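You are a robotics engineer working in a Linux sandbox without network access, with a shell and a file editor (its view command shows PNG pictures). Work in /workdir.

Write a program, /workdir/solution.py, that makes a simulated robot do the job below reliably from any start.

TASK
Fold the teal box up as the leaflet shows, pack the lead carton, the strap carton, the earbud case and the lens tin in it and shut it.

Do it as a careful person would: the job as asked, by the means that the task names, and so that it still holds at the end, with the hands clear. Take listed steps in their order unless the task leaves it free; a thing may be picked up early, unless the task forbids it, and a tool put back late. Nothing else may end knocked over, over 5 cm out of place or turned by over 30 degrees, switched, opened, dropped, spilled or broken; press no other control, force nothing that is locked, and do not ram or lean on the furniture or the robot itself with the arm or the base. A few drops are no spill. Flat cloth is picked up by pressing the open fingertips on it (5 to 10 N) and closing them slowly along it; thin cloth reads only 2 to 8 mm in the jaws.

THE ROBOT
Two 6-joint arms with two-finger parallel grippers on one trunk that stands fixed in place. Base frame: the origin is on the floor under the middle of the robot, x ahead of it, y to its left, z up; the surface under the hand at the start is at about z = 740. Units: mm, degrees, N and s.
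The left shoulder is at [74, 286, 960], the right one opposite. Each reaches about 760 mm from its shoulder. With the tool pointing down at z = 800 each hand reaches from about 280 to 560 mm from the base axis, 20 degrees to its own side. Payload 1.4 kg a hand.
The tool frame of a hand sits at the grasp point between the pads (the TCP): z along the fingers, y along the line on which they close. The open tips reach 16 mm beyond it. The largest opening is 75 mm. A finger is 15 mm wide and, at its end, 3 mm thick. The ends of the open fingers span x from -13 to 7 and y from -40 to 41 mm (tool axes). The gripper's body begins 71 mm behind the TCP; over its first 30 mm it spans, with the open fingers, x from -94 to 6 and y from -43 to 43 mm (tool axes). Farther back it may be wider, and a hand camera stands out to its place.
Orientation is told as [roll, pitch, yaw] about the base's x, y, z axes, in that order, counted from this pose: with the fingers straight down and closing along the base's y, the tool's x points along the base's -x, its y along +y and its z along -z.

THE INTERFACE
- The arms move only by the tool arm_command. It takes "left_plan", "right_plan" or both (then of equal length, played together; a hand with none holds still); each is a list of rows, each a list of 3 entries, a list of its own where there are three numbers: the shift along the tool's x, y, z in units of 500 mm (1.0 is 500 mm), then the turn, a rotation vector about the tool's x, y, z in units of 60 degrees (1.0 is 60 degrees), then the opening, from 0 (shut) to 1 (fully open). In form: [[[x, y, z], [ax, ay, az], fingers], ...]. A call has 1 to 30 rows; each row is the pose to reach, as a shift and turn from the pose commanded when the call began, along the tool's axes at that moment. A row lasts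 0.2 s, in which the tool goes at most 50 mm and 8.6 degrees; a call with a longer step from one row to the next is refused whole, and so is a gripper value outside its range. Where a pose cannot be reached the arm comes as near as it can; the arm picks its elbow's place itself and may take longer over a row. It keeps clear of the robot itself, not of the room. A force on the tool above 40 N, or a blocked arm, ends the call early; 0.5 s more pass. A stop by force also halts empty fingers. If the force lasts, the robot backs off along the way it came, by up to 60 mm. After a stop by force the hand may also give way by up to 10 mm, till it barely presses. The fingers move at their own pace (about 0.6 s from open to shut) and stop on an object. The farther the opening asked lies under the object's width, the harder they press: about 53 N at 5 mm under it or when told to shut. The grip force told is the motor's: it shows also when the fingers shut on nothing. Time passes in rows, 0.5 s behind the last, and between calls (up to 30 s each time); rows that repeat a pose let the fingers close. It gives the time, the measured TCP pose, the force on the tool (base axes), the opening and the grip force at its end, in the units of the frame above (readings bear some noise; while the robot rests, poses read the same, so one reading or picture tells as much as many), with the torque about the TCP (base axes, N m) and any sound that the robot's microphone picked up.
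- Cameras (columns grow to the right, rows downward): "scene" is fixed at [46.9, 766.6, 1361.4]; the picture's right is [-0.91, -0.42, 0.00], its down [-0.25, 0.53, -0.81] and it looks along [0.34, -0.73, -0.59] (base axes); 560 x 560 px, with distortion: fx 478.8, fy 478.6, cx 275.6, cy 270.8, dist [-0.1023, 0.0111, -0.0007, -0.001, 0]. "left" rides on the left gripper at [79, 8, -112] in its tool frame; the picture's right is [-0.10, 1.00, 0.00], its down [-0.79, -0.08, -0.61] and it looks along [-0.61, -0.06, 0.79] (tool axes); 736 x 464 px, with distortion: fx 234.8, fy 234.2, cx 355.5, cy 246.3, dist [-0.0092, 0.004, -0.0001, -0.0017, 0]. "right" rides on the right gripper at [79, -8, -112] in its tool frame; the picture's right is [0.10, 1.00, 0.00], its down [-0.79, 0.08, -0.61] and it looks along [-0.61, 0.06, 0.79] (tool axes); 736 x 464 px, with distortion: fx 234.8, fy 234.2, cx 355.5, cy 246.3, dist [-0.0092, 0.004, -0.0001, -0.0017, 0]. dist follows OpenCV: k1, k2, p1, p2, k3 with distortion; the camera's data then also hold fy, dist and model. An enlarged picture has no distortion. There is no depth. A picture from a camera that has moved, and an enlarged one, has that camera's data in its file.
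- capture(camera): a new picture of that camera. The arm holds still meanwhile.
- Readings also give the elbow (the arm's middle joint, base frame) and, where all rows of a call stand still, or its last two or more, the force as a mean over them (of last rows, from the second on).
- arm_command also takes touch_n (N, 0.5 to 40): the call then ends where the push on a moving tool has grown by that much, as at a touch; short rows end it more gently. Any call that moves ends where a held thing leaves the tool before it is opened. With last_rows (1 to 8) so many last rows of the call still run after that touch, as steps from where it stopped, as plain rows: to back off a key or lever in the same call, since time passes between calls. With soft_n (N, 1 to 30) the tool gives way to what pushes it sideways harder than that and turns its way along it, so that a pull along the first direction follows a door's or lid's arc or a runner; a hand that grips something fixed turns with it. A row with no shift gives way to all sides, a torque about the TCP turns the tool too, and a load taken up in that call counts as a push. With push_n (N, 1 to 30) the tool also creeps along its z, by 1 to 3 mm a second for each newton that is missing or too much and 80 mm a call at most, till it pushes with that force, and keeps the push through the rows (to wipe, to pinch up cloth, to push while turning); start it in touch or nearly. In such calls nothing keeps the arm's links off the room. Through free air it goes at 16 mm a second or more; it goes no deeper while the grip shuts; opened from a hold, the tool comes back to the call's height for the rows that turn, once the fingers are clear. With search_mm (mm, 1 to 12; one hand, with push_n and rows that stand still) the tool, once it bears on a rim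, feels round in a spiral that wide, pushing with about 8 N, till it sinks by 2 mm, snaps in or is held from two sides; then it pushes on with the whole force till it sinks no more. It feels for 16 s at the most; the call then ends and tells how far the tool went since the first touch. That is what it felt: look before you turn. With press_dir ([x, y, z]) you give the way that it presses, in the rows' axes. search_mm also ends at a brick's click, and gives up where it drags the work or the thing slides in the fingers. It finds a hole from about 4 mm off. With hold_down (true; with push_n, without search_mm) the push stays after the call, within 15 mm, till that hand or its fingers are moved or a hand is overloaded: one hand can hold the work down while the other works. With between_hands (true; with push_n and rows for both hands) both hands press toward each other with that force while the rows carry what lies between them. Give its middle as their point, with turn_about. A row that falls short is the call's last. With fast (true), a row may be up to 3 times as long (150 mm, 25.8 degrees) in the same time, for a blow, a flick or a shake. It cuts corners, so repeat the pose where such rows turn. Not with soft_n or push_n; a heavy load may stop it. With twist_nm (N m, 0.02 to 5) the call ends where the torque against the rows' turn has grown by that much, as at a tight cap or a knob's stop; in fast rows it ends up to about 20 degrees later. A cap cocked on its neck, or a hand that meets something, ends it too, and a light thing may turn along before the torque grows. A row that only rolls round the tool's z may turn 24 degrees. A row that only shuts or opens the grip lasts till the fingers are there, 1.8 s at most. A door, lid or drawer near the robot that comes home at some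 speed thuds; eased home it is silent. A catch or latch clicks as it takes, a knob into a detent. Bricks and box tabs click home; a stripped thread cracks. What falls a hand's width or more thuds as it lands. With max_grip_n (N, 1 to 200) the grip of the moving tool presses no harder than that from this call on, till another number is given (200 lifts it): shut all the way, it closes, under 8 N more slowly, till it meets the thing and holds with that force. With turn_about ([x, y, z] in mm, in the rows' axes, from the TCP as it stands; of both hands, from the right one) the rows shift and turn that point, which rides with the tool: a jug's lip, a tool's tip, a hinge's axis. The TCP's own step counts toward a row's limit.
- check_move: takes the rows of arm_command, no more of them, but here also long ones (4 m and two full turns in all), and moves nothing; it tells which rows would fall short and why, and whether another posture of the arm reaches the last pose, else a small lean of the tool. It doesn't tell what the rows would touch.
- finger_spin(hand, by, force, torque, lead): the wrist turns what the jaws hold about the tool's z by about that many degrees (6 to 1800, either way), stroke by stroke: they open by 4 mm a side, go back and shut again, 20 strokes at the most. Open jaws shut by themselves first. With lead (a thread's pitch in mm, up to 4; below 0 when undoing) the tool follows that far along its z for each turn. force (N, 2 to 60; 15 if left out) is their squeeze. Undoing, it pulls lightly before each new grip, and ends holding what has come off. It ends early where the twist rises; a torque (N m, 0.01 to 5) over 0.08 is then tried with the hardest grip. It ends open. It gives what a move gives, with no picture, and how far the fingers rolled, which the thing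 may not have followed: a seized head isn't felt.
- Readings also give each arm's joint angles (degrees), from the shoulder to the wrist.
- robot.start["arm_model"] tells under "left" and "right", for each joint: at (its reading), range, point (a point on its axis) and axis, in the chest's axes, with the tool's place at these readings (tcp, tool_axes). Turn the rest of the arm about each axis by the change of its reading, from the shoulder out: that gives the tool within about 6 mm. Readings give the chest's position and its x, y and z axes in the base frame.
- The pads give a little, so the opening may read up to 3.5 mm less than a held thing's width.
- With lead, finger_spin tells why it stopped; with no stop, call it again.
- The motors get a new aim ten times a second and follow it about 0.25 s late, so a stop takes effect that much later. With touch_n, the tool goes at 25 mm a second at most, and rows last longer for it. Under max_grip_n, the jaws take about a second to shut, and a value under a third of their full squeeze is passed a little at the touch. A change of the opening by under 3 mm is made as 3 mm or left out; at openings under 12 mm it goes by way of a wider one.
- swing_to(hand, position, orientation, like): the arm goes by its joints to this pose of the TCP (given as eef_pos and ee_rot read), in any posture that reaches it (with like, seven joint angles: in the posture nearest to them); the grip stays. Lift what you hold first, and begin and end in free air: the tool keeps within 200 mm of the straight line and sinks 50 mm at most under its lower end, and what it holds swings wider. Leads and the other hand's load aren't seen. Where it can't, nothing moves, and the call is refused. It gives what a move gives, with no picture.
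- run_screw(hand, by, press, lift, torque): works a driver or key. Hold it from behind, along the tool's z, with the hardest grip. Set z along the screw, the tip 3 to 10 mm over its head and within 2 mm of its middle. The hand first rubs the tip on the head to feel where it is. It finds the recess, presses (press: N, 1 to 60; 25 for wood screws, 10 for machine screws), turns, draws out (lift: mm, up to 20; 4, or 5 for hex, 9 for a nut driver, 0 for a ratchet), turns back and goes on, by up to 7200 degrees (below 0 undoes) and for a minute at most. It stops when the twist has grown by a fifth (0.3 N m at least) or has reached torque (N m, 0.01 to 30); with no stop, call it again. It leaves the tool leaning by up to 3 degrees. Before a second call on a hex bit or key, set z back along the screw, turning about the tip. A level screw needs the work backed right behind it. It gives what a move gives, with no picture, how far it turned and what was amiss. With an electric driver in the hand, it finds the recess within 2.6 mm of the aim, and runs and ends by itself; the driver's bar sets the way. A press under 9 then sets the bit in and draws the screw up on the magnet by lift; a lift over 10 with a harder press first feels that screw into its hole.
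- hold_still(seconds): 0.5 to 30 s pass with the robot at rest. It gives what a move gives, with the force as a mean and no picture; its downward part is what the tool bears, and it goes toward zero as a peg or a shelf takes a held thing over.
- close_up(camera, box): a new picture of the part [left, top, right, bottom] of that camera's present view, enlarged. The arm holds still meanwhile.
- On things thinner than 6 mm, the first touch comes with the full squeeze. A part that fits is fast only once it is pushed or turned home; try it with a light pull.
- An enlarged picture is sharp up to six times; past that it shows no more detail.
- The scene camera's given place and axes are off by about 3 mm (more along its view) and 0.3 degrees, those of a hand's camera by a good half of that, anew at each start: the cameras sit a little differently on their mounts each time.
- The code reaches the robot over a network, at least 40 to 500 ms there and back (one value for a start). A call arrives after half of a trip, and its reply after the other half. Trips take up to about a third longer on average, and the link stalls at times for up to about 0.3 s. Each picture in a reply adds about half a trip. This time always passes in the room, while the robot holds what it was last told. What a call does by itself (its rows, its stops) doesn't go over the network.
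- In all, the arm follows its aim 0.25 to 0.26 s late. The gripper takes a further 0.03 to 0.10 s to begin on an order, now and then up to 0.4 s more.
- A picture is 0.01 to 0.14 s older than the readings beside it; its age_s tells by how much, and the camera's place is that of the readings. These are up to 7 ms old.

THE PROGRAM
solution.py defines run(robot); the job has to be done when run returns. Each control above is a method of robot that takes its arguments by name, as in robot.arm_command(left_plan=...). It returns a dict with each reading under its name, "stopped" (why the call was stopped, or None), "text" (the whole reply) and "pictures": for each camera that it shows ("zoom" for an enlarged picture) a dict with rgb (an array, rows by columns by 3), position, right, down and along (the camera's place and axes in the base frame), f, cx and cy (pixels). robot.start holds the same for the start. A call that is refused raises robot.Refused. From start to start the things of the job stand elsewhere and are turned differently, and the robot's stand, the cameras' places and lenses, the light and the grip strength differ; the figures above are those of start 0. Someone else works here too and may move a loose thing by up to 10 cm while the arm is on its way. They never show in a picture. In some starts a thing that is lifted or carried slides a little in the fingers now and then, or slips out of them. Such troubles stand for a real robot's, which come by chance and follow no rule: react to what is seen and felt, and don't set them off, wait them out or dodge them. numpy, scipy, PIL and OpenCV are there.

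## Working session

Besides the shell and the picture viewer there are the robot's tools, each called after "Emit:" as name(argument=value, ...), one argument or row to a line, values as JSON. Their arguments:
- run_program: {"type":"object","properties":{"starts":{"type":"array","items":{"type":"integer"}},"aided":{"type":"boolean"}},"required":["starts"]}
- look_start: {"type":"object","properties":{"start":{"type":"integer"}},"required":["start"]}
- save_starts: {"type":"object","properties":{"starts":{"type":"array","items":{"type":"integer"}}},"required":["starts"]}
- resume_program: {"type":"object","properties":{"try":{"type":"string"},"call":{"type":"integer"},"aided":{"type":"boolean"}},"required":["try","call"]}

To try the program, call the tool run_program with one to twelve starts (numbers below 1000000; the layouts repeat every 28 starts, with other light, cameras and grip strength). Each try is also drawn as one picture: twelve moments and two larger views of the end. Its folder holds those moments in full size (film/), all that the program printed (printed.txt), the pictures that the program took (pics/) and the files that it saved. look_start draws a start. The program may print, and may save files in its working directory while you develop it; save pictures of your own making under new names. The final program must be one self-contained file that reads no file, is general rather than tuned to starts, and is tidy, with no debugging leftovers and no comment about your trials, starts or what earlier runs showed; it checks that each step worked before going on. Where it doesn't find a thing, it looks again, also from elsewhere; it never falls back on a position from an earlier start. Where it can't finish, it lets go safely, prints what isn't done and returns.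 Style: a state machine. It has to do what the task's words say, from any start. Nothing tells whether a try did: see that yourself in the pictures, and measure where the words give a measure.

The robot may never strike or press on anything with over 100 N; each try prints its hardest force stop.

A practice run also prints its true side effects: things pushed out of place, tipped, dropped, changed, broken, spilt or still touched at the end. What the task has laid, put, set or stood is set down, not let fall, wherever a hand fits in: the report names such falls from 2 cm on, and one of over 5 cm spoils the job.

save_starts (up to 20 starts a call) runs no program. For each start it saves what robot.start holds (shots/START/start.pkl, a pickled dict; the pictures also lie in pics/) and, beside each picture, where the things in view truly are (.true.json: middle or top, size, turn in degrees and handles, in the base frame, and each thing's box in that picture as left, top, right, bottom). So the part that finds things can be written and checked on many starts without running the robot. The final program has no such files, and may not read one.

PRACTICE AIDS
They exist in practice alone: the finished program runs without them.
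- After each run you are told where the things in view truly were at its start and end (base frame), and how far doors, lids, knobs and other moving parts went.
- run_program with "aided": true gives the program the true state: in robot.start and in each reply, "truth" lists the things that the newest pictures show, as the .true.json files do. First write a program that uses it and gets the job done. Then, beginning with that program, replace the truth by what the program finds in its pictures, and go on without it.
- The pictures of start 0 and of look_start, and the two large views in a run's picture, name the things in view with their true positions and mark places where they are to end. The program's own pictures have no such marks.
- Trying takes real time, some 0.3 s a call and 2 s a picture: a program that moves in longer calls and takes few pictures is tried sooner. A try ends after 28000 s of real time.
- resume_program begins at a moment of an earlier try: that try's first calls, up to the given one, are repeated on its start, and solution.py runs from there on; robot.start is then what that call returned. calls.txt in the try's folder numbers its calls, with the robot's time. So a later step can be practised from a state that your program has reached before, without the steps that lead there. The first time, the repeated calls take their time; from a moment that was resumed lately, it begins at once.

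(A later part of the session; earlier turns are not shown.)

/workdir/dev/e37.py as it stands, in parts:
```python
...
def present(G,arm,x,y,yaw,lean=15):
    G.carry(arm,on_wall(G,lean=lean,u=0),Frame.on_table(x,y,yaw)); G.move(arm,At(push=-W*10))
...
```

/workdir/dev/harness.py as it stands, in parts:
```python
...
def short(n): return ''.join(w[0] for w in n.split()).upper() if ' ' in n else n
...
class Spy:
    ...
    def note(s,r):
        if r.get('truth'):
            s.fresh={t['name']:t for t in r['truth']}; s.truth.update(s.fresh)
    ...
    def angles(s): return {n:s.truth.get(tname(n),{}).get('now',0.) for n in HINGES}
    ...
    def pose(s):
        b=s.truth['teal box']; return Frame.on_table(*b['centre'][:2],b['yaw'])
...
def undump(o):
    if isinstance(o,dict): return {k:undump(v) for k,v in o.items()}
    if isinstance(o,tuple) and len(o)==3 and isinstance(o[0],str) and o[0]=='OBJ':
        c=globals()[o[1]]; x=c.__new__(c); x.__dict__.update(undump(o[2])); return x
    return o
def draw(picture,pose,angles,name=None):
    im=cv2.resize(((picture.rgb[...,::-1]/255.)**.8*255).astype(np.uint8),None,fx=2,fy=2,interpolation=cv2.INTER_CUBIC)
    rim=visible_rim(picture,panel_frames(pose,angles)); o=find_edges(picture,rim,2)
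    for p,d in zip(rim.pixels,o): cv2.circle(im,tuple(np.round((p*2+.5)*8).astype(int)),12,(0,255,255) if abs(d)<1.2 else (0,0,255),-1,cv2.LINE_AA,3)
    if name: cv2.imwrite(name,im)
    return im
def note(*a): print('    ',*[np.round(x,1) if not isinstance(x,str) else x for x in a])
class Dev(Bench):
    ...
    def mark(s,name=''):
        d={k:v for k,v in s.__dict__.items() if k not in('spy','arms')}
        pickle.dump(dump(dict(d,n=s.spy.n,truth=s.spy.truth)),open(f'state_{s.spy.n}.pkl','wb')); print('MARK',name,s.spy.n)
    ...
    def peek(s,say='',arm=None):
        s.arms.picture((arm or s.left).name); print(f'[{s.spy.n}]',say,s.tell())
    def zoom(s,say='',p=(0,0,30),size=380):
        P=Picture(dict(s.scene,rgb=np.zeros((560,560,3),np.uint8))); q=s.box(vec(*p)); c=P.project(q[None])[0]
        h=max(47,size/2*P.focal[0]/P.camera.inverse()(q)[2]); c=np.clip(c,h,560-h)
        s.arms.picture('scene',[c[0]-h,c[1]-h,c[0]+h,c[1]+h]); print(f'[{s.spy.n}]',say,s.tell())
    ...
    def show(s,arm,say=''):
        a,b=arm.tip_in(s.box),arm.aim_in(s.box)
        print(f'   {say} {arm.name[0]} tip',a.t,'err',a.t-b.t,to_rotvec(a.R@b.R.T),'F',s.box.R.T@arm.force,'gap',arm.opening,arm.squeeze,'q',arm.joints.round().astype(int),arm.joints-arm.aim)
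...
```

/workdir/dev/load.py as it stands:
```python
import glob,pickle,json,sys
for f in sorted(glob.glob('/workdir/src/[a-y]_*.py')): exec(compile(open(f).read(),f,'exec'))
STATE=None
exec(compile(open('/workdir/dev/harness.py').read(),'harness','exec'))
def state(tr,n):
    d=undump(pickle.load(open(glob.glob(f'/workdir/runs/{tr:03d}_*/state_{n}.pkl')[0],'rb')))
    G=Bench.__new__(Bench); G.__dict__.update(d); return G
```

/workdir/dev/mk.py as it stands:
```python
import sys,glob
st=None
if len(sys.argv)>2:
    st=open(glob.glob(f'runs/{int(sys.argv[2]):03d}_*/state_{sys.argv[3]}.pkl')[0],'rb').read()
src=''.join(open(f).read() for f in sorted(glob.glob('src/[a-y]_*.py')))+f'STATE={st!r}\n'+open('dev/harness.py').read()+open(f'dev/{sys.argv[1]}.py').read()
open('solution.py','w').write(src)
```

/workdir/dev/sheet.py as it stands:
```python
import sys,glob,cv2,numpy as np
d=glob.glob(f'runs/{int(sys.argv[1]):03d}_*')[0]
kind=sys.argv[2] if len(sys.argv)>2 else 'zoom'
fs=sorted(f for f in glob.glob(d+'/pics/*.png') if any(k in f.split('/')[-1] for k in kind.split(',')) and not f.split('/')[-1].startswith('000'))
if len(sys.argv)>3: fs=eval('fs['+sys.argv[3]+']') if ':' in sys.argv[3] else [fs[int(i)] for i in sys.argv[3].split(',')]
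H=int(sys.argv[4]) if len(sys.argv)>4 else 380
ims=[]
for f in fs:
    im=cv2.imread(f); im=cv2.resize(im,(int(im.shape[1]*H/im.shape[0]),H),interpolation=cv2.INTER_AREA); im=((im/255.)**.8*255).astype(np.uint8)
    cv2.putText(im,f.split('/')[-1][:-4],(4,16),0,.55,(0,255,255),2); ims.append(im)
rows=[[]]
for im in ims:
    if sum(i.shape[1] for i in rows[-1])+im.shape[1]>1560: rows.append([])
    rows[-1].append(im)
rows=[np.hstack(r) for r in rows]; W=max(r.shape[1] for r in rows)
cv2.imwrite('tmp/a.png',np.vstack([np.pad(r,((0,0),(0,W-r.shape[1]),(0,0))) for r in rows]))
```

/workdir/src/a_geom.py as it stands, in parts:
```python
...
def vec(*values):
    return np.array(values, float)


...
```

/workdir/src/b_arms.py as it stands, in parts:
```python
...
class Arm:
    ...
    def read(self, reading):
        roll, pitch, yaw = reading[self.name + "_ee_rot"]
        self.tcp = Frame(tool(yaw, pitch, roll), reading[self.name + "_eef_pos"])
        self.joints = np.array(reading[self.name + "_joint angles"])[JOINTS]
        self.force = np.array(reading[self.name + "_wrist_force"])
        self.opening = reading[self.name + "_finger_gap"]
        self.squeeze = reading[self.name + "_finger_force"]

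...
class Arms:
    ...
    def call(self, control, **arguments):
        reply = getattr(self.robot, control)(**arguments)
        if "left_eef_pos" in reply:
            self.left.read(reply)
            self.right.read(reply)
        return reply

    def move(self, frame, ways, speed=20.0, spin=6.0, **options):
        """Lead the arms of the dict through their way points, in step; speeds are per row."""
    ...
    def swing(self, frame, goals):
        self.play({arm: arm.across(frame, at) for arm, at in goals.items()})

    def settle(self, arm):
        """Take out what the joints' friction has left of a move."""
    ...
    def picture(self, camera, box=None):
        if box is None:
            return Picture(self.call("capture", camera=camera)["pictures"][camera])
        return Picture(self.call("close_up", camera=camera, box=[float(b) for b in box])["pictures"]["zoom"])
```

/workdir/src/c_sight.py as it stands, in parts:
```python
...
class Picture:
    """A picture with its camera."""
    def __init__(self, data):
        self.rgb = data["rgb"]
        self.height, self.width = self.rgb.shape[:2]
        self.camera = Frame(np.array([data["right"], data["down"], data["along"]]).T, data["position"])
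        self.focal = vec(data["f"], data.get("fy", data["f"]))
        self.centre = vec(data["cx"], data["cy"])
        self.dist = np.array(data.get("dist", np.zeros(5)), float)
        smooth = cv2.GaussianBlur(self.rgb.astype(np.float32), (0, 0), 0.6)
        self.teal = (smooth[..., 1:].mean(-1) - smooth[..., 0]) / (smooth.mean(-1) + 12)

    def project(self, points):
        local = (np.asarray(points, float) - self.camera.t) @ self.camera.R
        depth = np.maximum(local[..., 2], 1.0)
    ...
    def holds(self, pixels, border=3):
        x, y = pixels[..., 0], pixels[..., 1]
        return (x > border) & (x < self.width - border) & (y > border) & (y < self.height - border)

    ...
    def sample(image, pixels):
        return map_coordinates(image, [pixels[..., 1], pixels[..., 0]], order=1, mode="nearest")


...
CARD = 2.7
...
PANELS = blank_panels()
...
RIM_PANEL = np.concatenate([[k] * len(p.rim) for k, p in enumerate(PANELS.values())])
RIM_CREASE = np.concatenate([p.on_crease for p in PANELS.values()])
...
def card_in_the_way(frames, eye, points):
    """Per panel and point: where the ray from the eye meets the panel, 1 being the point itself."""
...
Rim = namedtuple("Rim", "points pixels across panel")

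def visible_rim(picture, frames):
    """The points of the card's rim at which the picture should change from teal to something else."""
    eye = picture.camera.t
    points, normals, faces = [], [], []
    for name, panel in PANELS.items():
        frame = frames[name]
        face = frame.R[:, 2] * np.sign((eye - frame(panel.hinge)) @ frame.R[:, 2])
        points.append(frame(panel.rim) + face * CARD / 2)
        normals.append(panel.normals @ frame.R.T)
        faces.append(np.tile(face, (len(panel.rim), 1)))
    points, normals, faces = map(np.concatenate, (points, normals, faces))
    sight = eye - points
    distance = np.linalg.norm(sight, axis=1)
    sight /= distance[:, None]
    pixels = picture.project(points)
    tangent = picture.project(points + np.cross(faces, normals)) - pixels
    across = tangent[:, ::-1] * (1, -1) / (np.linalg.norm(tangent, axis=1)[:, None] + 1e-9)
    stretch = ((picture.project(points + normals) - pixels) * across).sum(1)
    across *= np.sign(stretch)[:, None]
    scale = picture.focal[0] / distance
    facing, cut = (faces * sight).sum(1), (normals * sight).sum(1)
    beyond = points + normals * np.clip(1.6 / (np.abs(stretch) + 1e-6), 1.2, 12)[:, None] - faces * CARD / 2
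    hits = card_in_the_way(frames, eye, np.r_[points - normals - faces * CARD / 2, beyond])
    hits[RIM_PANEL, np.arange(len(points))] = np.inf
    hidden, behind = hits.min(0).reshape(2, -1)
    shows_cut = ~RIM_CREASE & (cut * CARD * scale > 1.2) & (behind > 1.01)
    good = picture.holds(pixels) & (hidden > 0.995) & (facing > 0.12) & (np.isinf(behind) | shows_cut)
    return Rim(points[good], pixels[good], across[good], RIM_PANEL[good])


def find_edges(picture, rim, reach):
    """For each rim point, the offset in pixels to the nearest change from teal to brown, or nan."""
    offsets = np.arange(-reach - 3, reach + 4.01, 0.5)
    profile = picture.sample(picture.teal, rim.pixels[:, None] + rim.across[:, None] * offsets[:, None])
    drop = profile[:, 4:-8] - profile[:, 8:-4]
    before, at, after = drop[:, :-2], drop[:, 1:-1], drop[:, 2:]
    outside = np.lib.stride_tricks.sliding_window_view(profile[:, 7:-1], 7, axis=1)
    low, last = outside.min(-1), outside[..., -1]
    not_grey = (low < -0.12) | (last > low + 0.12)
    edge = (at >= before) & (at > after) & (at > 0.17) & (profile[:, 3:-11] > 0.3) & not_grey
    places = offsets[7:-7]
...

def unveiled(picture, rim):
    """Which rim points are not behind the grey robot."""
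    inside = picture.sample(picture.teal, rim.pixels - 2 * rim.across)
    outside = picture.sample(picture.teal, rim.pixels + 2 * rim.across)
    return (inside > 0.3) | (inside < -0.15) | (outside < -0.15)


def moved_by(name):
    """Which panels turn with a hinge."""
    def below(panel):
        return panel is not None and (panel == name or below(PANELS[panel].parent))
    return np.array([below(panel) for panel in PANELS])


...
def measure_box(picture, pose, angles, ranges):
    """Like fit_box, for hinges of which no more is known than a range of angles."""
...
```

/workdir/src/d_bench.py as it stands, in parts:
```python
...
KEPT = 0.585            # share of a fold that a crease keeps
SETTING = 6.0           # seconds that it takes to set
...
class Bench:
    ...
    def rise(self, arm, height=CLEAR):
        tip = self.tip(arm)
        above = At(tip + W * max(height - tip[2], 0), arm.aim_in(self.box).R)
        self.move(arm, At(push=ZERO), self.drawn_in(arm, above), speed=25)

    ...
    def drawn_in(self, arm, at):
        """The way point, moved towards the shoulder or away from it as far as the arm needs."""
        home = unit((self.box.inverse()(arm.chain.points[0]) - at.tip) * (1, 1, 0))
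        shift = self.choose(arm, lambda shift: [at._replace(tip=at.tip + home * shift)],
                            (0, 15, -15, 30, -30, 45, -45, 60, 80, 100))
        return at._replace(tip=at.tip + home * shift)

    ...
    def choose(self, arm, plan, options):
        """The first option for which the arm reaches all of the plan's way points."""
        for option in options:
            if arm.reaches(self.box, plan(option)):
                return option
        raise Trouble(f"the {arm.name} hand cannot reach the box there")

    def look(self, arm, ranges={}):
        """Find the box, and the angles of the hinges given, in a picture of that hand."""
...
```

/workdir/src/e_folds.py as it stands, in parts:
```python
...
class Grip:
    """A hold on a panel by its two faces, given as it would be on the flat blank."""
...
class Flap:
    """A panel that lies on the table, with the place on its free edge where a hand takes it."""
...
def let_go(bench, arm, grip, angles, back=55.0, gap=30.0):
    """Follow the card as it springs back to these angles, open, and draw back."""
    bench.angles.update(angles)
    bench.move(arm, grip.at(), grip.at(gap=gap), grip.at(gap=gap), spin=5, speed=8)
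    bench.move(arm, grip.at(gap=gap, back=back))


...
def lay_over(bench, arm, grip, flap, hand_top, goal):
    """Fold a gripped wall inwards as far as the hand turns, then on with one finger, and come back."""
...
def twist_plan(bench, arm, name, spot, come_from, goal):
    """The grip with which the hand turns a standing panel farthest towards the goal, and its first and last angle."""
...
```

View /workdir/tmp/a.png

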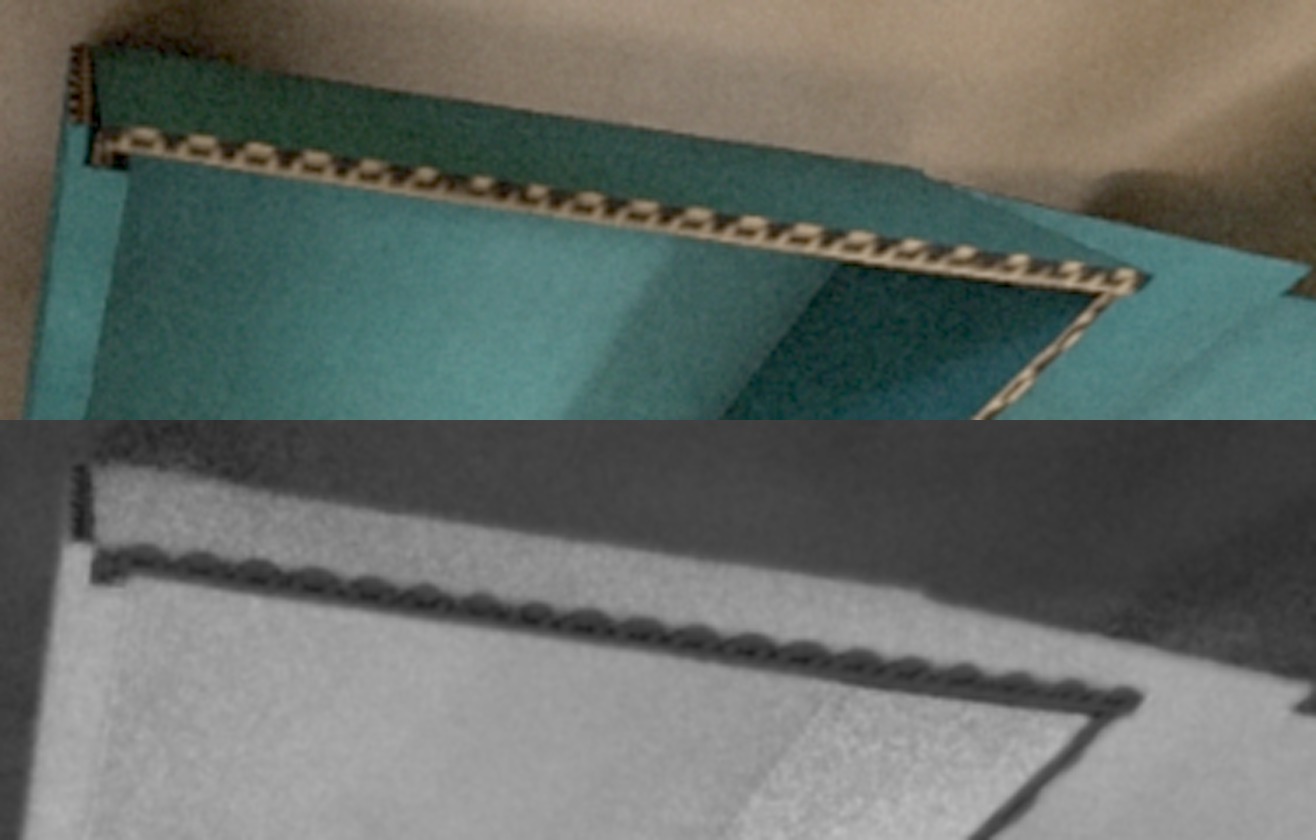

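```bash
cd /workdir; python3 - <<'E'
s=open('src/c_sight.py').read()
old=s[s.index('def visible_rim'):s.index('def unveiled')]
new='''def visible_rim(picture, frames):
    """The points of the card's rim at which the picture should change from teal to something else."""
    eye = picture.camera.t
    points, normals, faces = [], [], []
    for name, panel in PANELS.items():
        frame = frames[name]
        face = frame.R[:, 2] * np.sign((eye - frame(panel.hinge)) @ frame.R[:, 2])
        points.append(frame(panel.rim) + face * CARD / 2)
        normals.append(panel.normals @ frame.R.T)
        faces.append(np.tile(face, (len(panel.rim), 1)))
    points, normals, faces = map(np.concatenate, (points, normals, faces))
    sight = eye - points
    distance = np.linalg.norm(sight, axis=1)
    sight /= distance[:, None]
    pixels = picture.project(points)
    tangent = picture.project(points + np.cross(faces, normals)) - pixels
    across = tangent[:, ::-1] * (1, -1) / (np.linalg.norm(tangent, axis=1)[:, None] + 1e-9)
    stretch = ((picture.project(points + normals) - pixels) * across).sum(1)
    across *= np.sign(stretch)[:, None]
    scale = picture.focal[0] / distance
    facing, cut = (faces * sight).sum(1), (normals * sight).sum(1)
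    beyond = points + normals * np.clip(1.6 / (np.abs(stretch) + 1e-6), 1.2, 12)[:, None] - faces * CARD / 2
    hits = card_in_the_way(frames, eye, np.r_[points - normals - faces * CARD / 2, beyond])
    hits[RIM_PANEL, np.arange(len(points))] = np.inf
    hidden, behind = hits.min(0).reshape(2, -1)
    shows_cut = ~RIM_CREASE & (cut * CARD * scale > 1.2) & (behind > 1.01)
    seen = picture.holds(pixels) & (hidden > 0.995)
    own = seen & (facing > np.where(RIM_CREASE, 0.01, 0.1)) & (np.isinf(behind) | shows_cut)
    other = seen & shows_cut & np.isfinite(behind) & (cut * CARD * scale > 2.5)
    far_side = points[other] - faces[other] * CARD
    return Rim(np.r_[points[own], far_side], np.r_[pixels[own], picture.project(far_side)],
               np.r_[across[own], -across[other]], np.r_[RIM_PANEL[own], RIM_PANEL[other]])


def find_edges(picture, rim, reach):
    """For each rim point, the offset in pixels to the nearest place where the teal ends, or nan."""
    offsets = np.arange(-reach - 3, reach + 4.01, 0.5)
    pixels = rim.pixels[:, None] + rim.across[:, None] * offsets[:, None]
    profile = picture.sample(picture.teal, pixels)
    drop = profile[:, 4:-8] - profile[:, 8:-4]
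    before, at, after = drop[:, :-2], drop[:, 1:-1], drop[:, 2:]
    veiled = picture.sample(picture.veil, pixels[:, 13:-1]) > 0.5
    edge = (at >= before) & (at > after) & (at > 0.15) & (profile[:, 3:-11] > 0.25) & ~veiled
    places = offsets[7:-7]
    nearest = np.where(edge, np.abs(places), np.inf).argmin(1)
    pick = np.arange(len(nearest)), nearest
    curve = np.minimum(before[pick] - 2 * at[pick] + after[pick], -1e-6)
    return np.where(edge[pick], places[nearest] + 0.25 * (before[pick] - after[pick]) / curve, np.nan)


'''
s=s.replace(old,new)
old=s[s.index('def unveiled'):s.index('def moved_by')]
s=s.replace(old,'''def unveiled(picture, rim):
    """Which rim points are not behind the robot."""
    inside, outside = rim.pixels - 2 * rim.across, rim.pixels + 3 * rim.across
    return (np.abs(picture.sample(picture.teal, inside) - 0.07) > 0.2) & (picture.sample(picture.veil, outside) < 0.5)


''')
s=s.replace('''(smooth.mean(-1) + 12)
''','''(smooth.mean(-1) + 12)
        grey = (np.abs(self.teal - 0.04) < 0.19) & (smooth.mean(-1) < 95)
        self.veil = cv2.morphologyEx(grey.astype(np.float32), cv2.MORPH_OPEN, np.ones((5, 5)))     # the grippers
''')
open('src/c_sight_new.txt','w').write(s)
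E
cat > dev/t25.py <<'E'
exec(open('/workdir/dev/load.py').read())
import time
def evalall(tag):
    res={}
    for f in sorted(glob.glob('runs/*/look_*.pkl')):
        d=undump(pickle.load(open(f,'rb'))); P=Picture(d['data'])
        fit=measure_box(P,d['pose'],d['angles'],d['ranges'])
        res[f]=(fit.matched,fit.share,fit.pose.t,{n:round(fit.angles[n]-d['truth'][n]) for n in d['ranges']})
        if tag=='new': draw(P,fit.pose,fit.angles,'tmp/fit_'+f[5:8]+'_'+f[-7:-4]+'.jpg')
    return res
a=evalall('old')
exec(open(sys.argv[1]).read()); _init=Picture.__init__
b=evalall('new')
for f in a: 
    if b[f][1]<.7 or np.linalg.norm(a[f][2]-b[f][2])>2 or b[f][3]: print(f[5:8],f[-7:-4],a[f][0],round(a[f][1],2),'->',b[f][0],round(b[f][1],2),b[f][2]-a[f][2],list(a[f][3].values()),{short(k):v for k,v in b[f][3].items()})
print(np.mean([a[f][1] for f in a]),np.mean([b[f][1] for f in a]))
E
python3 dev/t25.py src/c_sight_new.txt
```

```text
Traceback (most recent call last):
  File "/workdir/dev/t25.py", line 11, in <module>
    a=evalall('old')
  File "/workdir/dev/t25.py", line 6, in evalall
    d=undump(pickle.load(open(f,'rb'))); P=Picture(d['data'])
             ~~~~~~~~~~~^^^^^^^^^^^^^^
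EOFError: Ran out of input
```

```bash
cd /workdir; find runs -name 'look_*.pkl' -size 0 -delete; python3 dev/t25.py src/c_sight_new.txt
```

```text
Traceback (most recent call last):
  File "/workdir/dev/t25.py", line 11, in <module>
    a=evalall('old')
  File "/workdir/dev/t25.py", line 6, in evalall
    d=undump(pickle.load(open(f,'rb'))); P=Picture(d['data'])
             ~~~~~~~~~~~^^^^^^^^^^^^^^
EOFError: Ran out of input
```

```bash
cd /workdir; python3 - <<'E'
import glob,pickle,os
n=0
for f in glob.glob('runs/*/look_*.pkl'):
    try: pickle.load(open(f,'rb'))
    except Exception as e: n+=1; print(f,os.path.getsize(f),os.path.islink(f),e)
print(n)
E
```

```text
runs/037_start26/look_004.pkl 1025126 False Ran out of input
1
```

```bash
cd /workdir; sed -i "s#sorted(glob.glob('runs/\*/look_\*.pkl'))#sorted(glob.glob('runs/*/look_*.pkl'))[1:]#" dev/t25.py; python3 dev/t25.py src/c_sight_new.txt
```

```text
038 016 206 0.84 -> 213 0.94 [-0.   0.1 -0. ] [2] {'LS': 2}
038 029 128 0.64 -> 143 0.79 [ 0.  -0.1  0. ] [2] {'LS': 2}
039 043 204 0.82 -> 229 0.97 [0.  0.1 0.1] [2] {'LS': 2}
040 043 180 0.7 -> 230 0.91 [ 0.3 -0.1 -0.2] [1] {'LS': 0}
041 028 194 0.89 -> 198 0.94 [-0.   0.  -0.1] [-1] {'LS': -1}
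041 044 196 0.89 -> 199 0.94 [-0. -0. -0.] [-1] {'LS': -1}
042 030 203 0.91 -> 212 0.97 [-0.   0.5  0. ] [1] {'LS': 1}
044 036 200 0.91 -> 215 0.99 [-0.1  0.7  0.1] [1] {'LS': 2}
045 044 173 0.64 -> 195 0.74 [-0.1  0.2  0.1] [0] {'LS': 0}
050 030 201 0.9 -> 212 0.98 [0.  0.5 0.1] [1] {'LS': 1}
050 053 148 0.71 -> 181 0.88 [-1.4 -0.   1.7] [6] {'LS': 6}
054 066 31 0.12 -> 33 0.14 [-1.  -2.5 -1.5] [] {}
055 085 230 0.81 -> 239 0.92 [0.  0.1 0. ] [0] {'RS': 0}
056 057 147 0.64 -> 175 0.88 [-3.1  1.4  5.5] [] {}
056 084 231 0.88 -> 244 1.0 [-0.1  0.2  0. ] [1] {'RS': 1}
057 105 180 0.71 -> 214 0.76 [ 0.   0.1 -0. ] [0, -1, -6] {'RS': 1, 'RFE': 2, 'RBE': -6}
058 124 220 0.6 -> 234 0.7 [-0.  0. -0.] [97] {'LFE': 117}
058 128 154 0.47 -> 196 0.61 [-1.1  0.5 -0.4] [] {}
058 137 186 0.54 -> 201 0.66 [ 0.  -0.1  0.1] [118] {'RFE': 118}
058 142 189 0.55 -> 210 0.61 [ 0.2  0.3 -0.1] [] {}
060 140 206 0.9 -> 209 0.89 [-0.  0.  0.] [1] {'LFE': 3}
060 155 240 0.7 -> 265 0.81 [ 0.3 -0.3 -0.2] [2] {'LFE': 0}
060 171 173 0.8 -> 181 0.86 [-0.  0.  0.] [-2] {'RFE': -1}
061 178 189 0.54 -> 215 0.61 [-0.2  0.1  0.3] [] {}
061 185 135 0.63 -> 134 0.69 [-0.  -0.1  0. ] [] {}
061 195 270 0.74 -> 306 0.92 [ 0.  -0.1 -0. ] [0] {'LBE': 5}
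061 209 183 0.87 -> 196 0.86 [-0. -0. -0.] [8] {'RBE': 3}
063 246 147 0.66 -> 159 0.71 [ 0.1 -0.   0.2] [-9] {'inner': -9}
063 264 152 0.71 -> 163 0.75 [ 0.2 -0.2  0.2] [-11] {'inner': -10}
065 293 119 0.55 -> 173 0.71 [ 0.2  1.  -0.4] [-3, -4] {'front': 2, 'inner': -6}
071 316 64 0.56 -> 72 0.57 [-0.1  0.   0. ] [] {}
071 317 66 0.65 -> 72 0.58 [ 2.5  0.2 -2.7] [] {}
074 321 158 0.72 -> 176 0.75 [ 0.2  0.1 -0. ] [27] {'inner': 48}
075 328 190 0.88 -> 196 0.82 [ 1.1 -0.1  0.2] [18] {'inner': 18}
076 348 151 0.61 -> 215 0.83 [-0.2  0.1  0.4] [-5, 6] {'back': -4, 'lid': 4}
079 354 85 0.41 -> 172 0.75 [ 3.   2.2 -3.5] [] {}
0.7357795547756752 0.8345895595058338
```

```bash
cd /workdir; mv src/c_sight_new.txt src/c_sight.py; python3 dev/mk.py e37 76 351
```

```text
(no output)
```

Emit:
resume_program(
  try="076_start26",
  call=351,
  aided=true,
)

```text
start 26: the program ran to its end; ended at 711 s after 28 calls; force stops 0; side effects: order box front is still touched; order box inner is still touched; picture: runs/080_start26/film.png
truly, at the start (base frame, mm): teal box middle [451.0, 101.0, 741.0], turned 1.0 degrees; lead carton middle [348.0, -240.0, 750.0], turned 31.0 degrees; teal box inside top [451.0, 102.0, 743.0], turned 1.0 degrees; strap carton middle [307.0, -84.0, 748.0], turned 18.0 degrees; earbud case middle [502.0, -375.0, 750.0], turned 60.0 degrees; lens tin middle [497.0, -198.0, 749.0], turned 52.0 degrees; teal box left front ear middle [331.0, -5.0, 741.0], turned to -0.0 degrees (shut 90.0, open 0.0); teal box left side middle [328.0, 98.0, 741.0], turned to 0.0 degrees (shut 90.0, open 0.0); teal box front wall middle [454.0, -3.0, 741.0], turned to -0.0 degrees (shut 90.0, open 0.0); teal box left back ear middle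 [326.0, 200.0, 741.0], turned to 0.0 degrees (shut 90.0, open 0.0); teal box wall top middle [455.0, -32.0, 741.0], turned to -0.0 degrees (shut 90.0, open 0.0); teal box inner wall middle [455.0, -62.0, 741.0], turned to -0.0 degrees (shut 90.0, open 0.0); teal box back wall middle [449.0, 204.0, 741.0], turned to -0.0 degrees (shut 90.0, open 0.0); yellow lead middle [337.0, -535.0, 742.0]; small yellow plug middle [457.0, -511.0, 744.0], turned -90.0 degrees; teal box left lid wing middle [334.0, 302.0, 741.0], turned to 0.0 degrees (shut 90.0, open 0.0)
truly, at the end (base frame, mm): teal box middle [420.0, -15.0, 742.0], turned 0.0 degrees; lead carton middle [348.0, -240.0, 750.0], turned 31.0 degrees; teal box inside top [420.0, -13.0, 743.0], turned 0.0 degrees; strap carton middle [234.0, -187.0, 748.0], turned -9.0 degrees; earbud case middle [502.0, -375.0, 750.0], turned 60.0 degrees; lens tin middle [497.0, -198.0, 749.0], turned 52.0 degrees; teal box inner wall middle [420.0, -85.0, 769.0], turned to 94.1 degrees (shut 90.0, open 0.0); teal box front wall middle [420.0, -91.0, 768.0], turned to 89.6 degrees (shut 90.0, open 0.0); teal box wall top middle [420.0, -88.0, 795.0], turned to 86.5 degrees (shut 90.0, open 0.0); teal box left front ear middle [353.0, -89.0, 768.0], turned to 89.6 degrees (shut 90.0, open 0.0); teal box right front ear middle [488.0, -88.0, 768.0], turned to 89.6 degrees (shut 90.0, open 0.0); teal box lid flap middle [418.0, 198.0, 912.0], turned to -0.6 degrees (shut 90.0, open 0.0); teal box left side middle [323.0, -15.0, 768.0], turned to 89.3 degrees (shut 90.0, open 0.0); teal box right side middle [517.0, -14.0, 768.0], turned to 89.2 degrees (shut 90.0, open 0.0); teal box left back ear middle [352.0, 59.0, 769.0],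 turned to 88.4 degrees (shut 90.0, open 0.0); teal box right back ear middle [487.0, 61.0, 769.0], turned to 85.9 degrees (shut 90.0, open 0.0)
truly, parts that move: teal box left front ear turns from 90 (shut) to 0 (open) degrees: -0 at the start, -0 to 89.8 on the way, 89.6 at the end; teal box left side turns from 90 (shut) to 0 (open) degrees: 0 at the start, 0 to 89.3 on the way, 89.3 at the end; teal box front wall turns from 90 (shut) to 0 (open) degrees: -0 at the start, -0 to 90.2 on the way, 89.6 at the end; teal box left back ear turns from 90 (shut) to 0 (open) degrees: 0 at the start, 0 to 90.1 on the way, 88.4 at the end; teal box wall top turns from 90 (shut) to 0 (open) degrees: -0 at the start, -0 to 86.5 on the way, 86.5 at the end; teal box inner wall turns from 90 (shut) to 0 (open) degrees: -0 at the start, -0 to 94.1 on the way, 94.1 at the end; teal box back wall turns from 90 (shut) to 0 (open) degrees: -0 at the start, -0 to 90.5 on the way, 43.6 at the end; teal box left lid wing turns from 90 (shut) to 0 (open) degrees: 0 at the start, 0 to 0.2 on the way, 0.2 at the end
    r tip [  2.5 -73.   26.3] err [2.5 0.4 0.3] [-0.  -0.5  0.1] F [0.9 1.7 0.5] gap 8.8 57.0 q [ 38  33 109  25  99  43] [-0.   0.1 -0.1 -0.3  0.3 -0.2]
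MARK  360
[363]  front=90 top=86 inner=94 LS=89 LFE=90 LBE=87 RS=89 RFE=90 [420 -14 742] 0.0 
[364] l 61 0.64 back=31 | true front=90 top=86 inner=94 LS=89 LFE=90 LBE=87 RS=89 RFE=90 [420 -14 742] 0.0 
    l tip [ -1.5 181.5 139.7] err [-1.5 -1.6  1.8] [-0.7 -0.1 -0.7] F [ 2.2  1.4 -1.6] gap 0.0 29.0 q [ -6  21 138 -30  31  45] [ 0.   0.1 -0.  -0.3 -0.9  0.2]
[367] (50, 5, 120, 22, 1) front=90 top=86 inner=94 lid=2 LS=89 LFE=90 RS=89 RFE=90 [420 -14 742] 0.0 
    l tip [ -3.9 102.7 130.9] err [-3.9 -3.3  0.3] [-0.5  0.5 -1. ] F [-2.   1.9  1.2] gap 0.0 28.6 q [  9  22 140 -39  44  55] [ 0.3  0.1  0.   0.3 -0.9  0.1]
[369] (70, 15, 80, 25, 2) front=90 top=86 inner=94 back=78 lid=5 LS=89 LFE=90 RFE=90 [420 -14 742] 0.0 1
    l tip [-3.2 59.1 94.3] err [-3.2 -0.2 -1.9] [-0.2  0.9 -0.4] F [-2.4  5.   3.5] gap 0.0 29.3 q [ 18  28 137 -42  55  56] [-0.1  0.1  0.1  0.4 -0.6  0.2]
[371] (90, 28, 45, 30, 4) front=90 top=86 inner=94 back=90 lid=24 LFE=90 LBE=90 RFE=90 RBE=90 [420 -14 743] 0.0 1
[372]  front=90 top=86 inner=94 back=90 lid=24 LFE=90 LBE=90 RBE=90 [420 -14 743] 0.0 1
[374] held front=90 top=86 inner=94 back=90 lid=24 LFE=90 LBE=90 RBE=90 [420 -15 743] 0.0 1
[378] free front=90 top=86 inner=94 back=44 LS=89 LFE=90 LBE=88 RS=89 RBE=86 [420 -15 742] 0.0 
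[379]  front=90 top=86 inner=94 LS=89 LFE=90 LBE=88 RS=89 RFE=90 RBE=86 [420 -15 742] 0.0 
MARK  379
```

```bash
cd /workdir; sed -n '1,9p' dev/e37.py > dev/lid0.py; cat dev/lid0.py > dev/e38.py; cat >> dev/e38.py <<'E'
def twist_wing(G,arm,name,rest):
    p=PANELS[name]; spot=p.outward*120+V*238
    grip,first,last=twist_plan(G,arm,name,spot,V,rest/KEPT); note(name,first,last,grip.frame.R[:,0],grip.frame.R[:,2])
    G.arms.swing(G.box,{arm:G.drawn_in(arm,grip.at({name:first},44.,back=110))})
    G.look(arm,{'back':(25,65),'lid':(-10,35)})
    G.move(arm,grip.at({name:first},44.,back=45),grip.at({name:first},44.)); G.arms.settle(arm); G.zoom('around',p=(0,150,120),size=380)
    G.move(arm,*[grip.at({name:first})]*4); G.show(arm)
    G.move(arm,*[grip.at({name:a}) for a in np.linspace(first,last,12)],grip.at({name:last}))
    G.arms.call('hold_still',seconds=SETTING); G.peek('held',G.right); G.show(arm); G.zoom(p=(0,150,120),size=380)
    rest=last*KEPT
    G.move(arm,*[grip.at({name:a}) for a in np.linspace(last,rest,6)])
    let_go(G,arm,grip,{name:rest},back=50); G.move(arm,G.drawn_in(arm,grip.at(gap=30.,back=110))); G.look(arm,{name:(40,120)})
def run(robot):
    G=Dev(robot); R=G.right; L=G.left; G.angles.update(back=44,lid=10)
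    G.rise(L,250)
    present(G,R,495,-45,25); twist_wing(G,L,'left wing',87); G.mark()
    present(G,R,440,-30,32); twist_wing(G,L,'right wing',87); G.zoom(p=(0,150,120),size=380); G.mark()
E
python3 dev/mk.py e38 80 379
```

```text
(no output)
```

Emit:
resume_program(
  try="080_start26",
  call=379,
  aided=true,
)

```text
start 26: the program ran to its end; ended at 796 s after 41 calls; force stops 0; side effects: order box front is still touched; order box inner is still touched; picture: runs/081_start26/film.png
truly, at the start (base frame, mm): teal box middle [451.0, 101.0, 741.0], turned 1.0 degrees; lead carton middle [348.0, -240.0, 750.0], turned 31.0 degrees; teal box inside top [451.0, 102.0, 743.0], turned 1.0 degrees; strap carton middle [307.0, -84.0, 748.0], turned 18.0 degrees; earbud case middle [502.0, -375.0, 750.0], turned 60.0 degrees; lens tin middle [497.0, -198.0, 749.0], turned 52.0 degrees; teal box left front ear middle [331.0, -5.0, 741.0], turned to -0.0 degrees (shut 90.0, open 0.0); teal box left side middle [328.0, 98.0, 741.0], turned to 0.0 degrees (shut 90.0, open 0.0); teal box front wall middle [454.0, -3.0, 741.0], turned to -0.0 degrees (shut 90.0, open 0.0); teal box left back ear middle [326.0, 200.0, 741.0], turned to 0.0 degrees (shut 90.0, open 0.0); teal box wall top middle [455.0, -32.0, 741.0], turned to -0.0 degrees (shut 90.0, open 0.0); teal box inner wall middle [455.0, -62.0, 741.0], turned to -0.0 degrees (shut 90.0, open 0.0); teal box back wall middle [449.0, 204.0, 741.0], turned to -0.0 degrees (shut 90.0, open 0.0); yellow lead middle [337.0, -535.0, 742.0]; small yellow plug middle [457.0, -511.0, 744.0], turned -90.0 degrees; teal box left lid wing middle [334.0, 302.0, 741.0], turned to 0.0 degrees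 (shut 90.0, open 0.0)
truly, at the end (base frame, mm): teal box middle [441.0, -23.0, 741.0], turned 32.0 degrees; lead carton middle [348.0, -240.0, 750.0], turned 31.0 degrees; teal box inside top [440.0, -22.0, 743.0], turned 32.0 degrees; strap carton middle [234.0, -187.0, 748.0], turned -9.0 degrees; earbud case middle [502.0, -375.0, 750.0], turned 60.0 degrees; lens tin middle [497.0, -198.0, 749.0], turned 52.0 degrees; teal box inner wall middle [478.0, -83.0, 769.0], turned to 94.6 degrees (shut 90.0, open 0.0); teal box front wall middle [482.0, -88.0, 768.0], turned to 89.8 degrees (shut 90.0, open 0.0); teal box wall top middle [480.0, -85.0, 795.0], turned to 85.9 degrees (shut 90.0, open 0.0); teal box left front ear middle [423.0, -122.0, 768.0], turned to 89.6 degrees (shut 90.0, open 0.0); teal box right front ear middle [537.0, -49.0, 768.0], turned to 89.6 degrees (shut 90.0, open 0.0); teal box left side middle [359.0, -75.0, 768.0], turned to 89.2 degrees (shut 90.0, open 0.0); teal box lid flap middle [323.0, 162.0, 905.0], turned to -1.4 degrees (shut 90.0, open 0.0); teal box right side middle [523.0, 29.0, 768.0], turned to 89.1 degrees (shut 90.0, open 0.0); teal box left back ear middle [344.0, 3.0, 768.0], turned to 88.3 degrees (shut 90.0, open 0.0); teal box right lid wing middle [441.0, 151.0, 848.0], turned to 86.6 degrees (shut 90.0, open 0.0)
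truly, parts that move: teal box left front ear turns from 90 (shut) to 0 (open) degrees: -0 at the start, -0 to 89.6 on the way, 89.6 at the end; teal box left side turns from 90 (shut) to 0 (open) degrees: 0 at the start, 0 to 89.3 on the way, 89.2 at the end; teal box front wall turns from 90 (shut) to 0 (open) degrees: -0 at the start, -0 to 90.2 on the way, 89.8 at the end; teal box left back ear turns from 90 (shut) to 0 (open) degrees: 0 at the start, 0 to 90.1 on the way, 88.3 at the end; teal box wall top turns from 90 (shut) to 0 (open) degrees: -0 at the start, -0 to 86.5 on the way, 85.9 at the end; teal box inner wall turns from 90 (shut) to 0 (open) degrees: -0 at the start, -0 to 94.6 on the way, 94.6 at the end; teal box back wall turns from 90 (shut) to 0 (open) degrees: -0 at the start, -0 to 90.5 on the way, 43.1 at the end; teal box left lid wing turns from 90 (shut) to 0 (open) degrees: 0 at the start, 0 to 147.3 on the way, 87 at the end
     left wing 15.0 148.7 [1. 0. 0.] [-0. -1. -0.]
[386] l 139 0.82 back=45 lid=10 | true front=90 top=86 inner=94 LS=89 LFE=90 LBE=88 RS=89 RFE=90 [492 -37 742] 26.0 
[389] around front=90 top=86 inner=94 lid=10 LS=89 LFE=90 RS=89 RFE=90 [492 -37 742] 26.0 
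    l tip [-118.   167.2  135.6] err [ 1.  -2.1  3.1] [-0.8 -0.5  0.2] F [ 2.2 -1.5 -0.6] gap 1.8 57.0 q [ 43  -9 140  18  77 -93] [ 0.2 -0.4  0.1 -0.7  0.4  0.3]
[394] held front=90 top=86 inner=95 lid=13 flap=-14 LS=89 LW=147 LFE=90 RS=89 RFE=90 [492 -37 741] 26.0 
    l tip [-71.5 163.1 139.3] err [-2.9 -0.2  2.7] [-0.4  0.2 -0.9] F [-1.7  2.9  5. ] gap 1.8 57.2 q [ 22  10 118  28  66  21] [ 0.1 -0.3 -0.1  0.5 -0.7 -0.6]
[395]  front=90 top=86 inner=95 lid=13 flap=-14 LS=89 LW=147 LFE=90 RS=89 RFE=90 [492 -37 741] 26.0 
[400] l 115 0.63 LW=102 | true front=90 top=86 inner=95 LS=89 LFE=90 LBE=88 RS=89 RFE=90 RBE=86 [492 -37 742] 26.0 
MARK  400
     right wing 0.0 148.7 [-1. -0. -0.] [ 0. -1.  0.]
[405] l 182 0.96 back=41 lid=9 | true front=90 top=86 inner=95 LS=89 LFE=90 LBE=88 RS=89 RFE=90 [442 -24 741] 32.0 
[408] around front=90 top=86 inner=95 lid=10 LS=89 LFE=90 RS=89 RFE=90 [442 -24 741] 32.0 
    l tip [122.5 184.3 120.2] err [ 2.5 -1.5  0.6] [-0.  -0.3  0.3] F [-2.6  3.   1.2] gap 2.0 57.3 q [ -3  23 112  25  56  36] [ 0.1  0.1 -0.4 -0.2  0.2  0.3]
[413] held front=90 top=86 inner=95 lid=9 flap=-14 LS=89 LFE=90 RS=89 RW=147 RFE=90 [441 -23 742] 33.0 
    l tip [ 66.  175.9 126.2] err [-2.6  1.2 -2.6] [-0.   1.   0.8] F [ 2.  -2.3 -1.1] gap 2.0 57.1 q [ 16   1 134  15  64 -92] [ 0.   0.   0.4 -0.3 -0.2  1.2]
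[414]  front=90 top=86 inner=95 lid=9 flap=-14 LS=89 LFE=90 RS=89 RW=147 RFE=90 [441 -23 742] 33.0 
[419] l 183 0.55 RW=86 | true front=90 top=86 inner=95 LS=89 LFE=90 LBE=88 RS=89 RW=87 RFE=90 [441 -23 741] 32.0 
[420]  front=90 top=86 inner=95 LS=89 LFE=90 LBE=88 RS=89 RW=87 RFE=90 [441 -23 741] 32.0 
MARK  420
```

```bash
cd /workdir; python3 dev/sheet.py 81 zoom -5: 310
```

```text
(no output)
```

View /workdir/tmp/a.png

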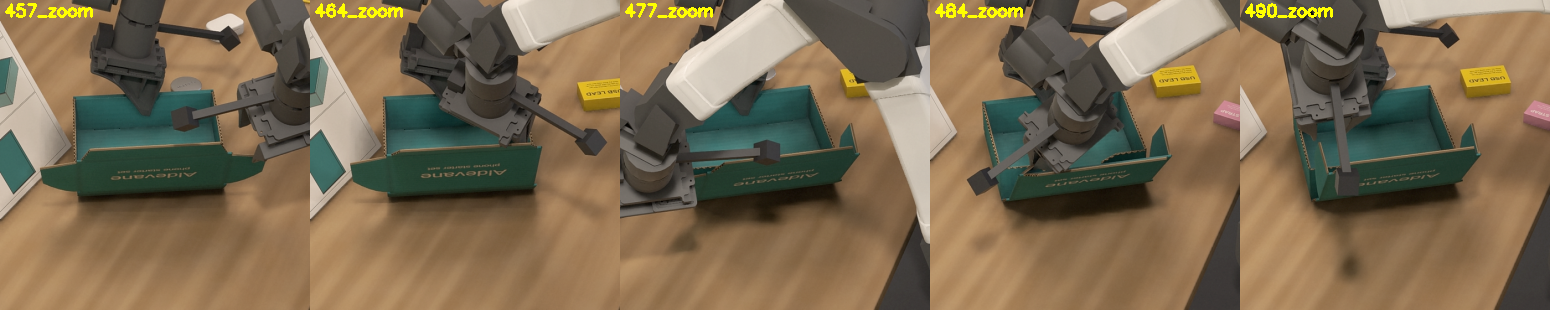

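```bash
cd /workdir; cat dev/lid0.py > dev/e39.py; cat >> dev/e39.py <<'E'
def run(robot):
    G=Dev(robot); R=G.right; L=G.left; G.angles.update({'left wing':87,'right wing':87})
    present(G,R,420,-40,0)
    flap=Flap(('flap',),vec(0,314.5),G.near)
    def way(o):
        g=Grip(G,'flap',vec(0,300),V,G.near,o[1]); return [g.at(back=70),g.at(),g.at({'back':0,'lid':0,'flap':o[0]})]
    top,lean=G.choose(L,way,product((125,120,115),(0,10,20,30))); print(top,lean)
    grip=Grip(G,'flap',vec(0,300),V,G.near,lean)
    G.arms.swing(G.box,{L:grip.at(gap=40.,back=70)})
    try: G.look(L,{'back':(25,65),'flap':(-20,20)})
    except Trouble as e: print(e)
    G.move(L,grip.at(gap=40.,back=30),grip.at(gap=40.)); G.arms.settle(L); G.move(L,*[grip.at()]*4); G.show(L); G.mark()
    b,l=G.angles['back'],G.angles['lid']
    G.move(L,*[grip.at({'back':b*(1-s),'lid':l*(1-s),'flap':95*s},push=-W*4*s) for s in np.linspace(0,1,6)[1:]],speed=15); G.angles.update(back=0,lid=0,flap=95)
    G.show(L); G.peek('down',R); G.zoom(p=(0,230,30),size=300)
    real=G.arms.call
    def call(c,**k):
        r=real(c,**k)
        if c=='hold_still': G.peek('held',R); G.show(L); G.zoom(p=(0,230,30),size=300)
        return r
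    G.arms.call=call
    lay_over(G,L,grip,flap,top,170); G.arms.call=real
    let_go(G,L,grip,{'back':15,'lid':0,'flap':98},back=70); G.arms.call('hold_still',seconds=3); G.look(L,{'back':(0,45),'flap':(70,120)}); G.zoom(p=(0,200,60),size=380); G.mark()
E
python3 dev/mk.py e39 81 420
```

```text
(no output)
```

Emit:
resume_program(
  try="081_start26",
  call=420,
  aided=true,
)

```text
start 26: the program ran to its end; ended at 843 s after 24 calls; force stops 0; side effects: order box front is still touched; order box inner is still touched; picture: runs/082_start26/film.png
truly, at the start (base frame, mm): teal box middle [451.0, 101.0, 741.0], turned 1.0 degrees; lead carton middle [348.0, -240.0, 750.0], turned 31.0 degrees; teal box inside top [451.0, 102.0, 743.0], turned 1.0 degrees; strap carton middle [307.0, -84.0, 748.0], turned 18.0 degrees; earbud case middle [502.0, -375.0, 750.0], turned 60.0 degrees; lens tin middle [497.0, -198.0, 749.0], turned 52.0 degrees; teal box left front ear middle [331.0, -5.0, 741.0], turned to -0.0 degrees (shut 90.0, open 0.0); teal box left side middle [328.0, 98.0, 741.0], turned to 0.0 degrees (shut 90.0, open 0.0); teal box front wall middle [454.0, -3.0, 741.0], turned to -0.0 degrees (shut 90.0, open 0.0); teal box left back ear middle [326.0, 200.0, 741.0], turned to 0.0 degrees (shut 90.0, open 0.0); teal box wall top middle [455.0, -32.0, 741.0], turned to -0.0 degrees (shut 90.0, open 0.0); teal box inner wall middle [455.0, -62.0, 741.0], turned to -0.0 degrees (shut 90.0, open 0.0); teal box back wall middle [449.0, 204.0, 741.0], turned to -0.0 degrees (shut 90.0, open 0.0); yellow lead middle [337.0, -535.0, 742.0]; small yellow plug middle [457.0, -511.0, 744.0], turned -90.0 degrees; teal box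 left lid wing middle [334.0, 302.0, 741.0], turned to 0.0 degrees (shut 90.0, open 0.0)
truly, at the end (base frame, mm): teal box middle [422.0, -37.0, 741.0], turned -1.0 degrees; lead carton middle [348.0, -240.0, 750.0], turned 31.0 degrees; teal box inside top [422.0, -35.0, 743.0], turned -1.0 degrees; strap carton middle [234.0, -187.0, 748.0], turned -9.0 degrees; earbud case middle [502.0, -375.0, 750.0], turned 60.0 degrees; lens tin middle [497.0, -198.0, 749.0], turned 52.0 degrees; teal box inner wall middle [422.0, -107.0, 769.0], turned to 94.7 degrees (shut 90.0, open 0.0); teal box front wall middle [422.0, -114.0, 768.0], turned to 89.9 degrees (shut 90.0, open 0.0); teal box wall top middle [422.0, -110.0, 795.0], turned to 85.8 degrees (shut 90.0, open 0.0); teal box left front ear middle [354.0, -110.0, 768.0], turned to 89.6 degrees (shut 90.0, open 0.0); teal box right front ear middle [489.0, -111.0, 768.0], turned to 89.6 degrees (shut 90.0, open 0.0); teal box lid flap middle [425.0, 222.0, 811.0], turned to 93.0 degrees (shut 90.0, open 0.0); teal box left side middle [325.0, -36.0, 768.0], turned to 89.2 degrees (shut 90.0, open 0.0); teal box right side middle [519.0, -38.0, 768.0], turned to 89.1 degrees (shut 90.0, open 0.0); teal box lid middle [424.0, 161.0, 770.0], turned to 5.8 degrees (shut 90.0, open 0.0); teal box right lid wing middle [519.0, 158.0, 790.0], turned to 81.2 degrees (shut 90.0, open 0.0)
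truly, parts that move: teal box left front ear turns from 90 (shut) to 0 (open) degrees: -0 at the start, -0 to 89.6 on the way, 89.6 at the end; teal box left side turns from 90 (shut) to 0 (open) degrees: 0 at the start, 0 to 89.3 on the way, 89.2 at the end; teal box front wall turns from 90 (shut) to 0 (open) degrees: -0 at the start, -0 to 90 on the way, 89.9 at the end; teal box left back ear turns from 90 (shut) to 0 (open) degrees: 0 at the start, 0 to 88.4 on the way, 88.3 at the end; teal box wall top turns from 90 (shut) to 0 (open) degrees: -0 at the start, -0 to 86.5 on the way, 85.8 at the end; teal box inner wall turns from 90 (shut) to 0 (open) degrees: -0 at the start, -0 to 94.7 on the way, 94.7 at the end; teal box back wall turns from 90 (shut) to 0 (open) degrees: -0 at the start, -0 to 43.6 on the way, 41.1 at the end; teal box left lid wing turns from 90 (shut) to 0 (open) degrees: 0 at the start, 0 to 147.3 on the way, 86.9 at the end
125 0
[425] l 185 0.74 back=41 flap=0 | true front=90 top=86 inner=95 lid=10 LS=89 LFE=90 LBE=88 RS=89 RBE=86 [424 -35 741] -1.0 
    l tip [  2.6 225.2 165.7] err [ 2.6  0.2 -2. ] [-0.2 -0.5  0.1] F [1.  1.1 2.8] gap 2.0 56.3 q [ 0 38 77 68 50 -1] [-0.1  0.2  0.  -0.7 -0.2 -0. ]
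MARK  428
    l tip [  3.3 276.2  23.5] err [ 3.3  5.9 -5.1] [ 0.3 -0.6  0.7] F [0.9 2.8 4.8] gap 2.0 57.2 q [11 47 86 50 94 11] [-0.8  0.5  0.5 -1.4  0.5 -0.1]
[430] down front=90 top=86 inner=95 flap=95 LS=89 LW=87 LFE=90 RS=89 RW=87 [423 -36 741] 0.0 
[431]  front=90 top=86 inner=95 flap=95 LS=89 LW=87 LFE=90 RS=89 RW=87 [423 -36 741] 0.0 
[436] held front=90 top=86 inner=95 flap=155 LS=89 LW=87 LFE=90 RS=89 RW=81 [422 -36 742] 0.0 
    l tip [  6.2 248.4   5.1] err [6.2 8.2 1.7] [ 0.1 -2.   3.1] F [-1.1 10.9 27.8] gap 14.0 0.0 q [ 25  65  64  69 120  32] [-1.5 -0.2 -0.5 -0.1  0.5  2.1]
[437]  front=90 top=86 inner=95 flap=155 LS=89 LW=87 LFE=90 RS=89 RW=81 [422 -36 742] 0.0 
[443] l 171 0.80 back=11 flap=98 | true front=90 top=86 inner=95 lid=6 flap=93 LS=89 LFE=90 RS=89 RW=81 RFE=90 [422 -37 741] -1.0 
[444]  front=90 top=86 inner=95 lid=6 flap=93 LS=89 LFE=90 RS=89 RW=81 RFE=90 [422 -37 741] -1.0 
MARK  444
```

```bash
cd /workdir; python3 dev/sheet.py 82 zoom -3: 480; grep -E "^4(3[2-9]|4)" runs/082_start26/log.txt | cut -c1-150
```

```text
432 l n=15 p=[429.2, 211.4, 769.6] r=[34.8, 2.2, 0.5] F=[-0.4, 7.3, 20.6] g=2.2,56.8 q=[ 24  62  68  68 120  28] e=[-0.7  1.  -0.2 -1.1  0.7  0.6]  
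433 l n=12 p=[430.9, 197.5, 758.5] r=[34.5, 1.1, 2.5] F=[-5.1, 12.9, 26.9] g=14.0,0.1 q=[ 25  65  64  70 120  32] e=[-1.6 -0.1 -0.6  0.   0.5  2. ]  
434 l n=1 p=[430.9, 197.3, 758.3] r=[34.4, 1.1, 2.5] F=[-3.4, 11.6, 27.2] g=14.0,0.0 q=[ 25  65  64  70 120  32] e=[-1.5 -0.1 -0.5  0.   0.5  2. ]  
438 l n=9 p=[432.1, 209.0, 774.3] r=[35.6, 0.8, -0.8] F=[0.9, 1.1, 14.0] g=2.2,57.0 q=[ 24  61  68  67 122  28] e=[-0.   0.1  0.4 -1.8  2.1  0.5]  
439 l n=14 p=[432.4, 234.7, 784.4] r=[0.7, 1.5, -0.3] F=[1.7, 0.2, 2.7] g=2.0,57.1 q=[ 9 45 88 49 90  9] e=[-0.  -0.2 -0.1 -1.1  1.7  0.3]  
440 l n=9 p=[430.3, 206.4, 833.4] r=[22.0, 2.6, -0.7] F=[-4.0, 1.5, 0.9] g=30.0,0.0 q=[ 20  49  71  69 110  21] e=[ 0.1 -0.1 -0.2 -0.1 -0.1 -0. ]  
441 l n=4 p=[435.8, 178.6, 898.3] r=[21.2, 1.6, -0.4] F=[-4.2, 2.4, -0.7] g=30.0,0.0 q=[ 23  50  55  85 109  24] e=[ 0.  -0.6  0.2 -1.2 -0.4  0.1]  
```

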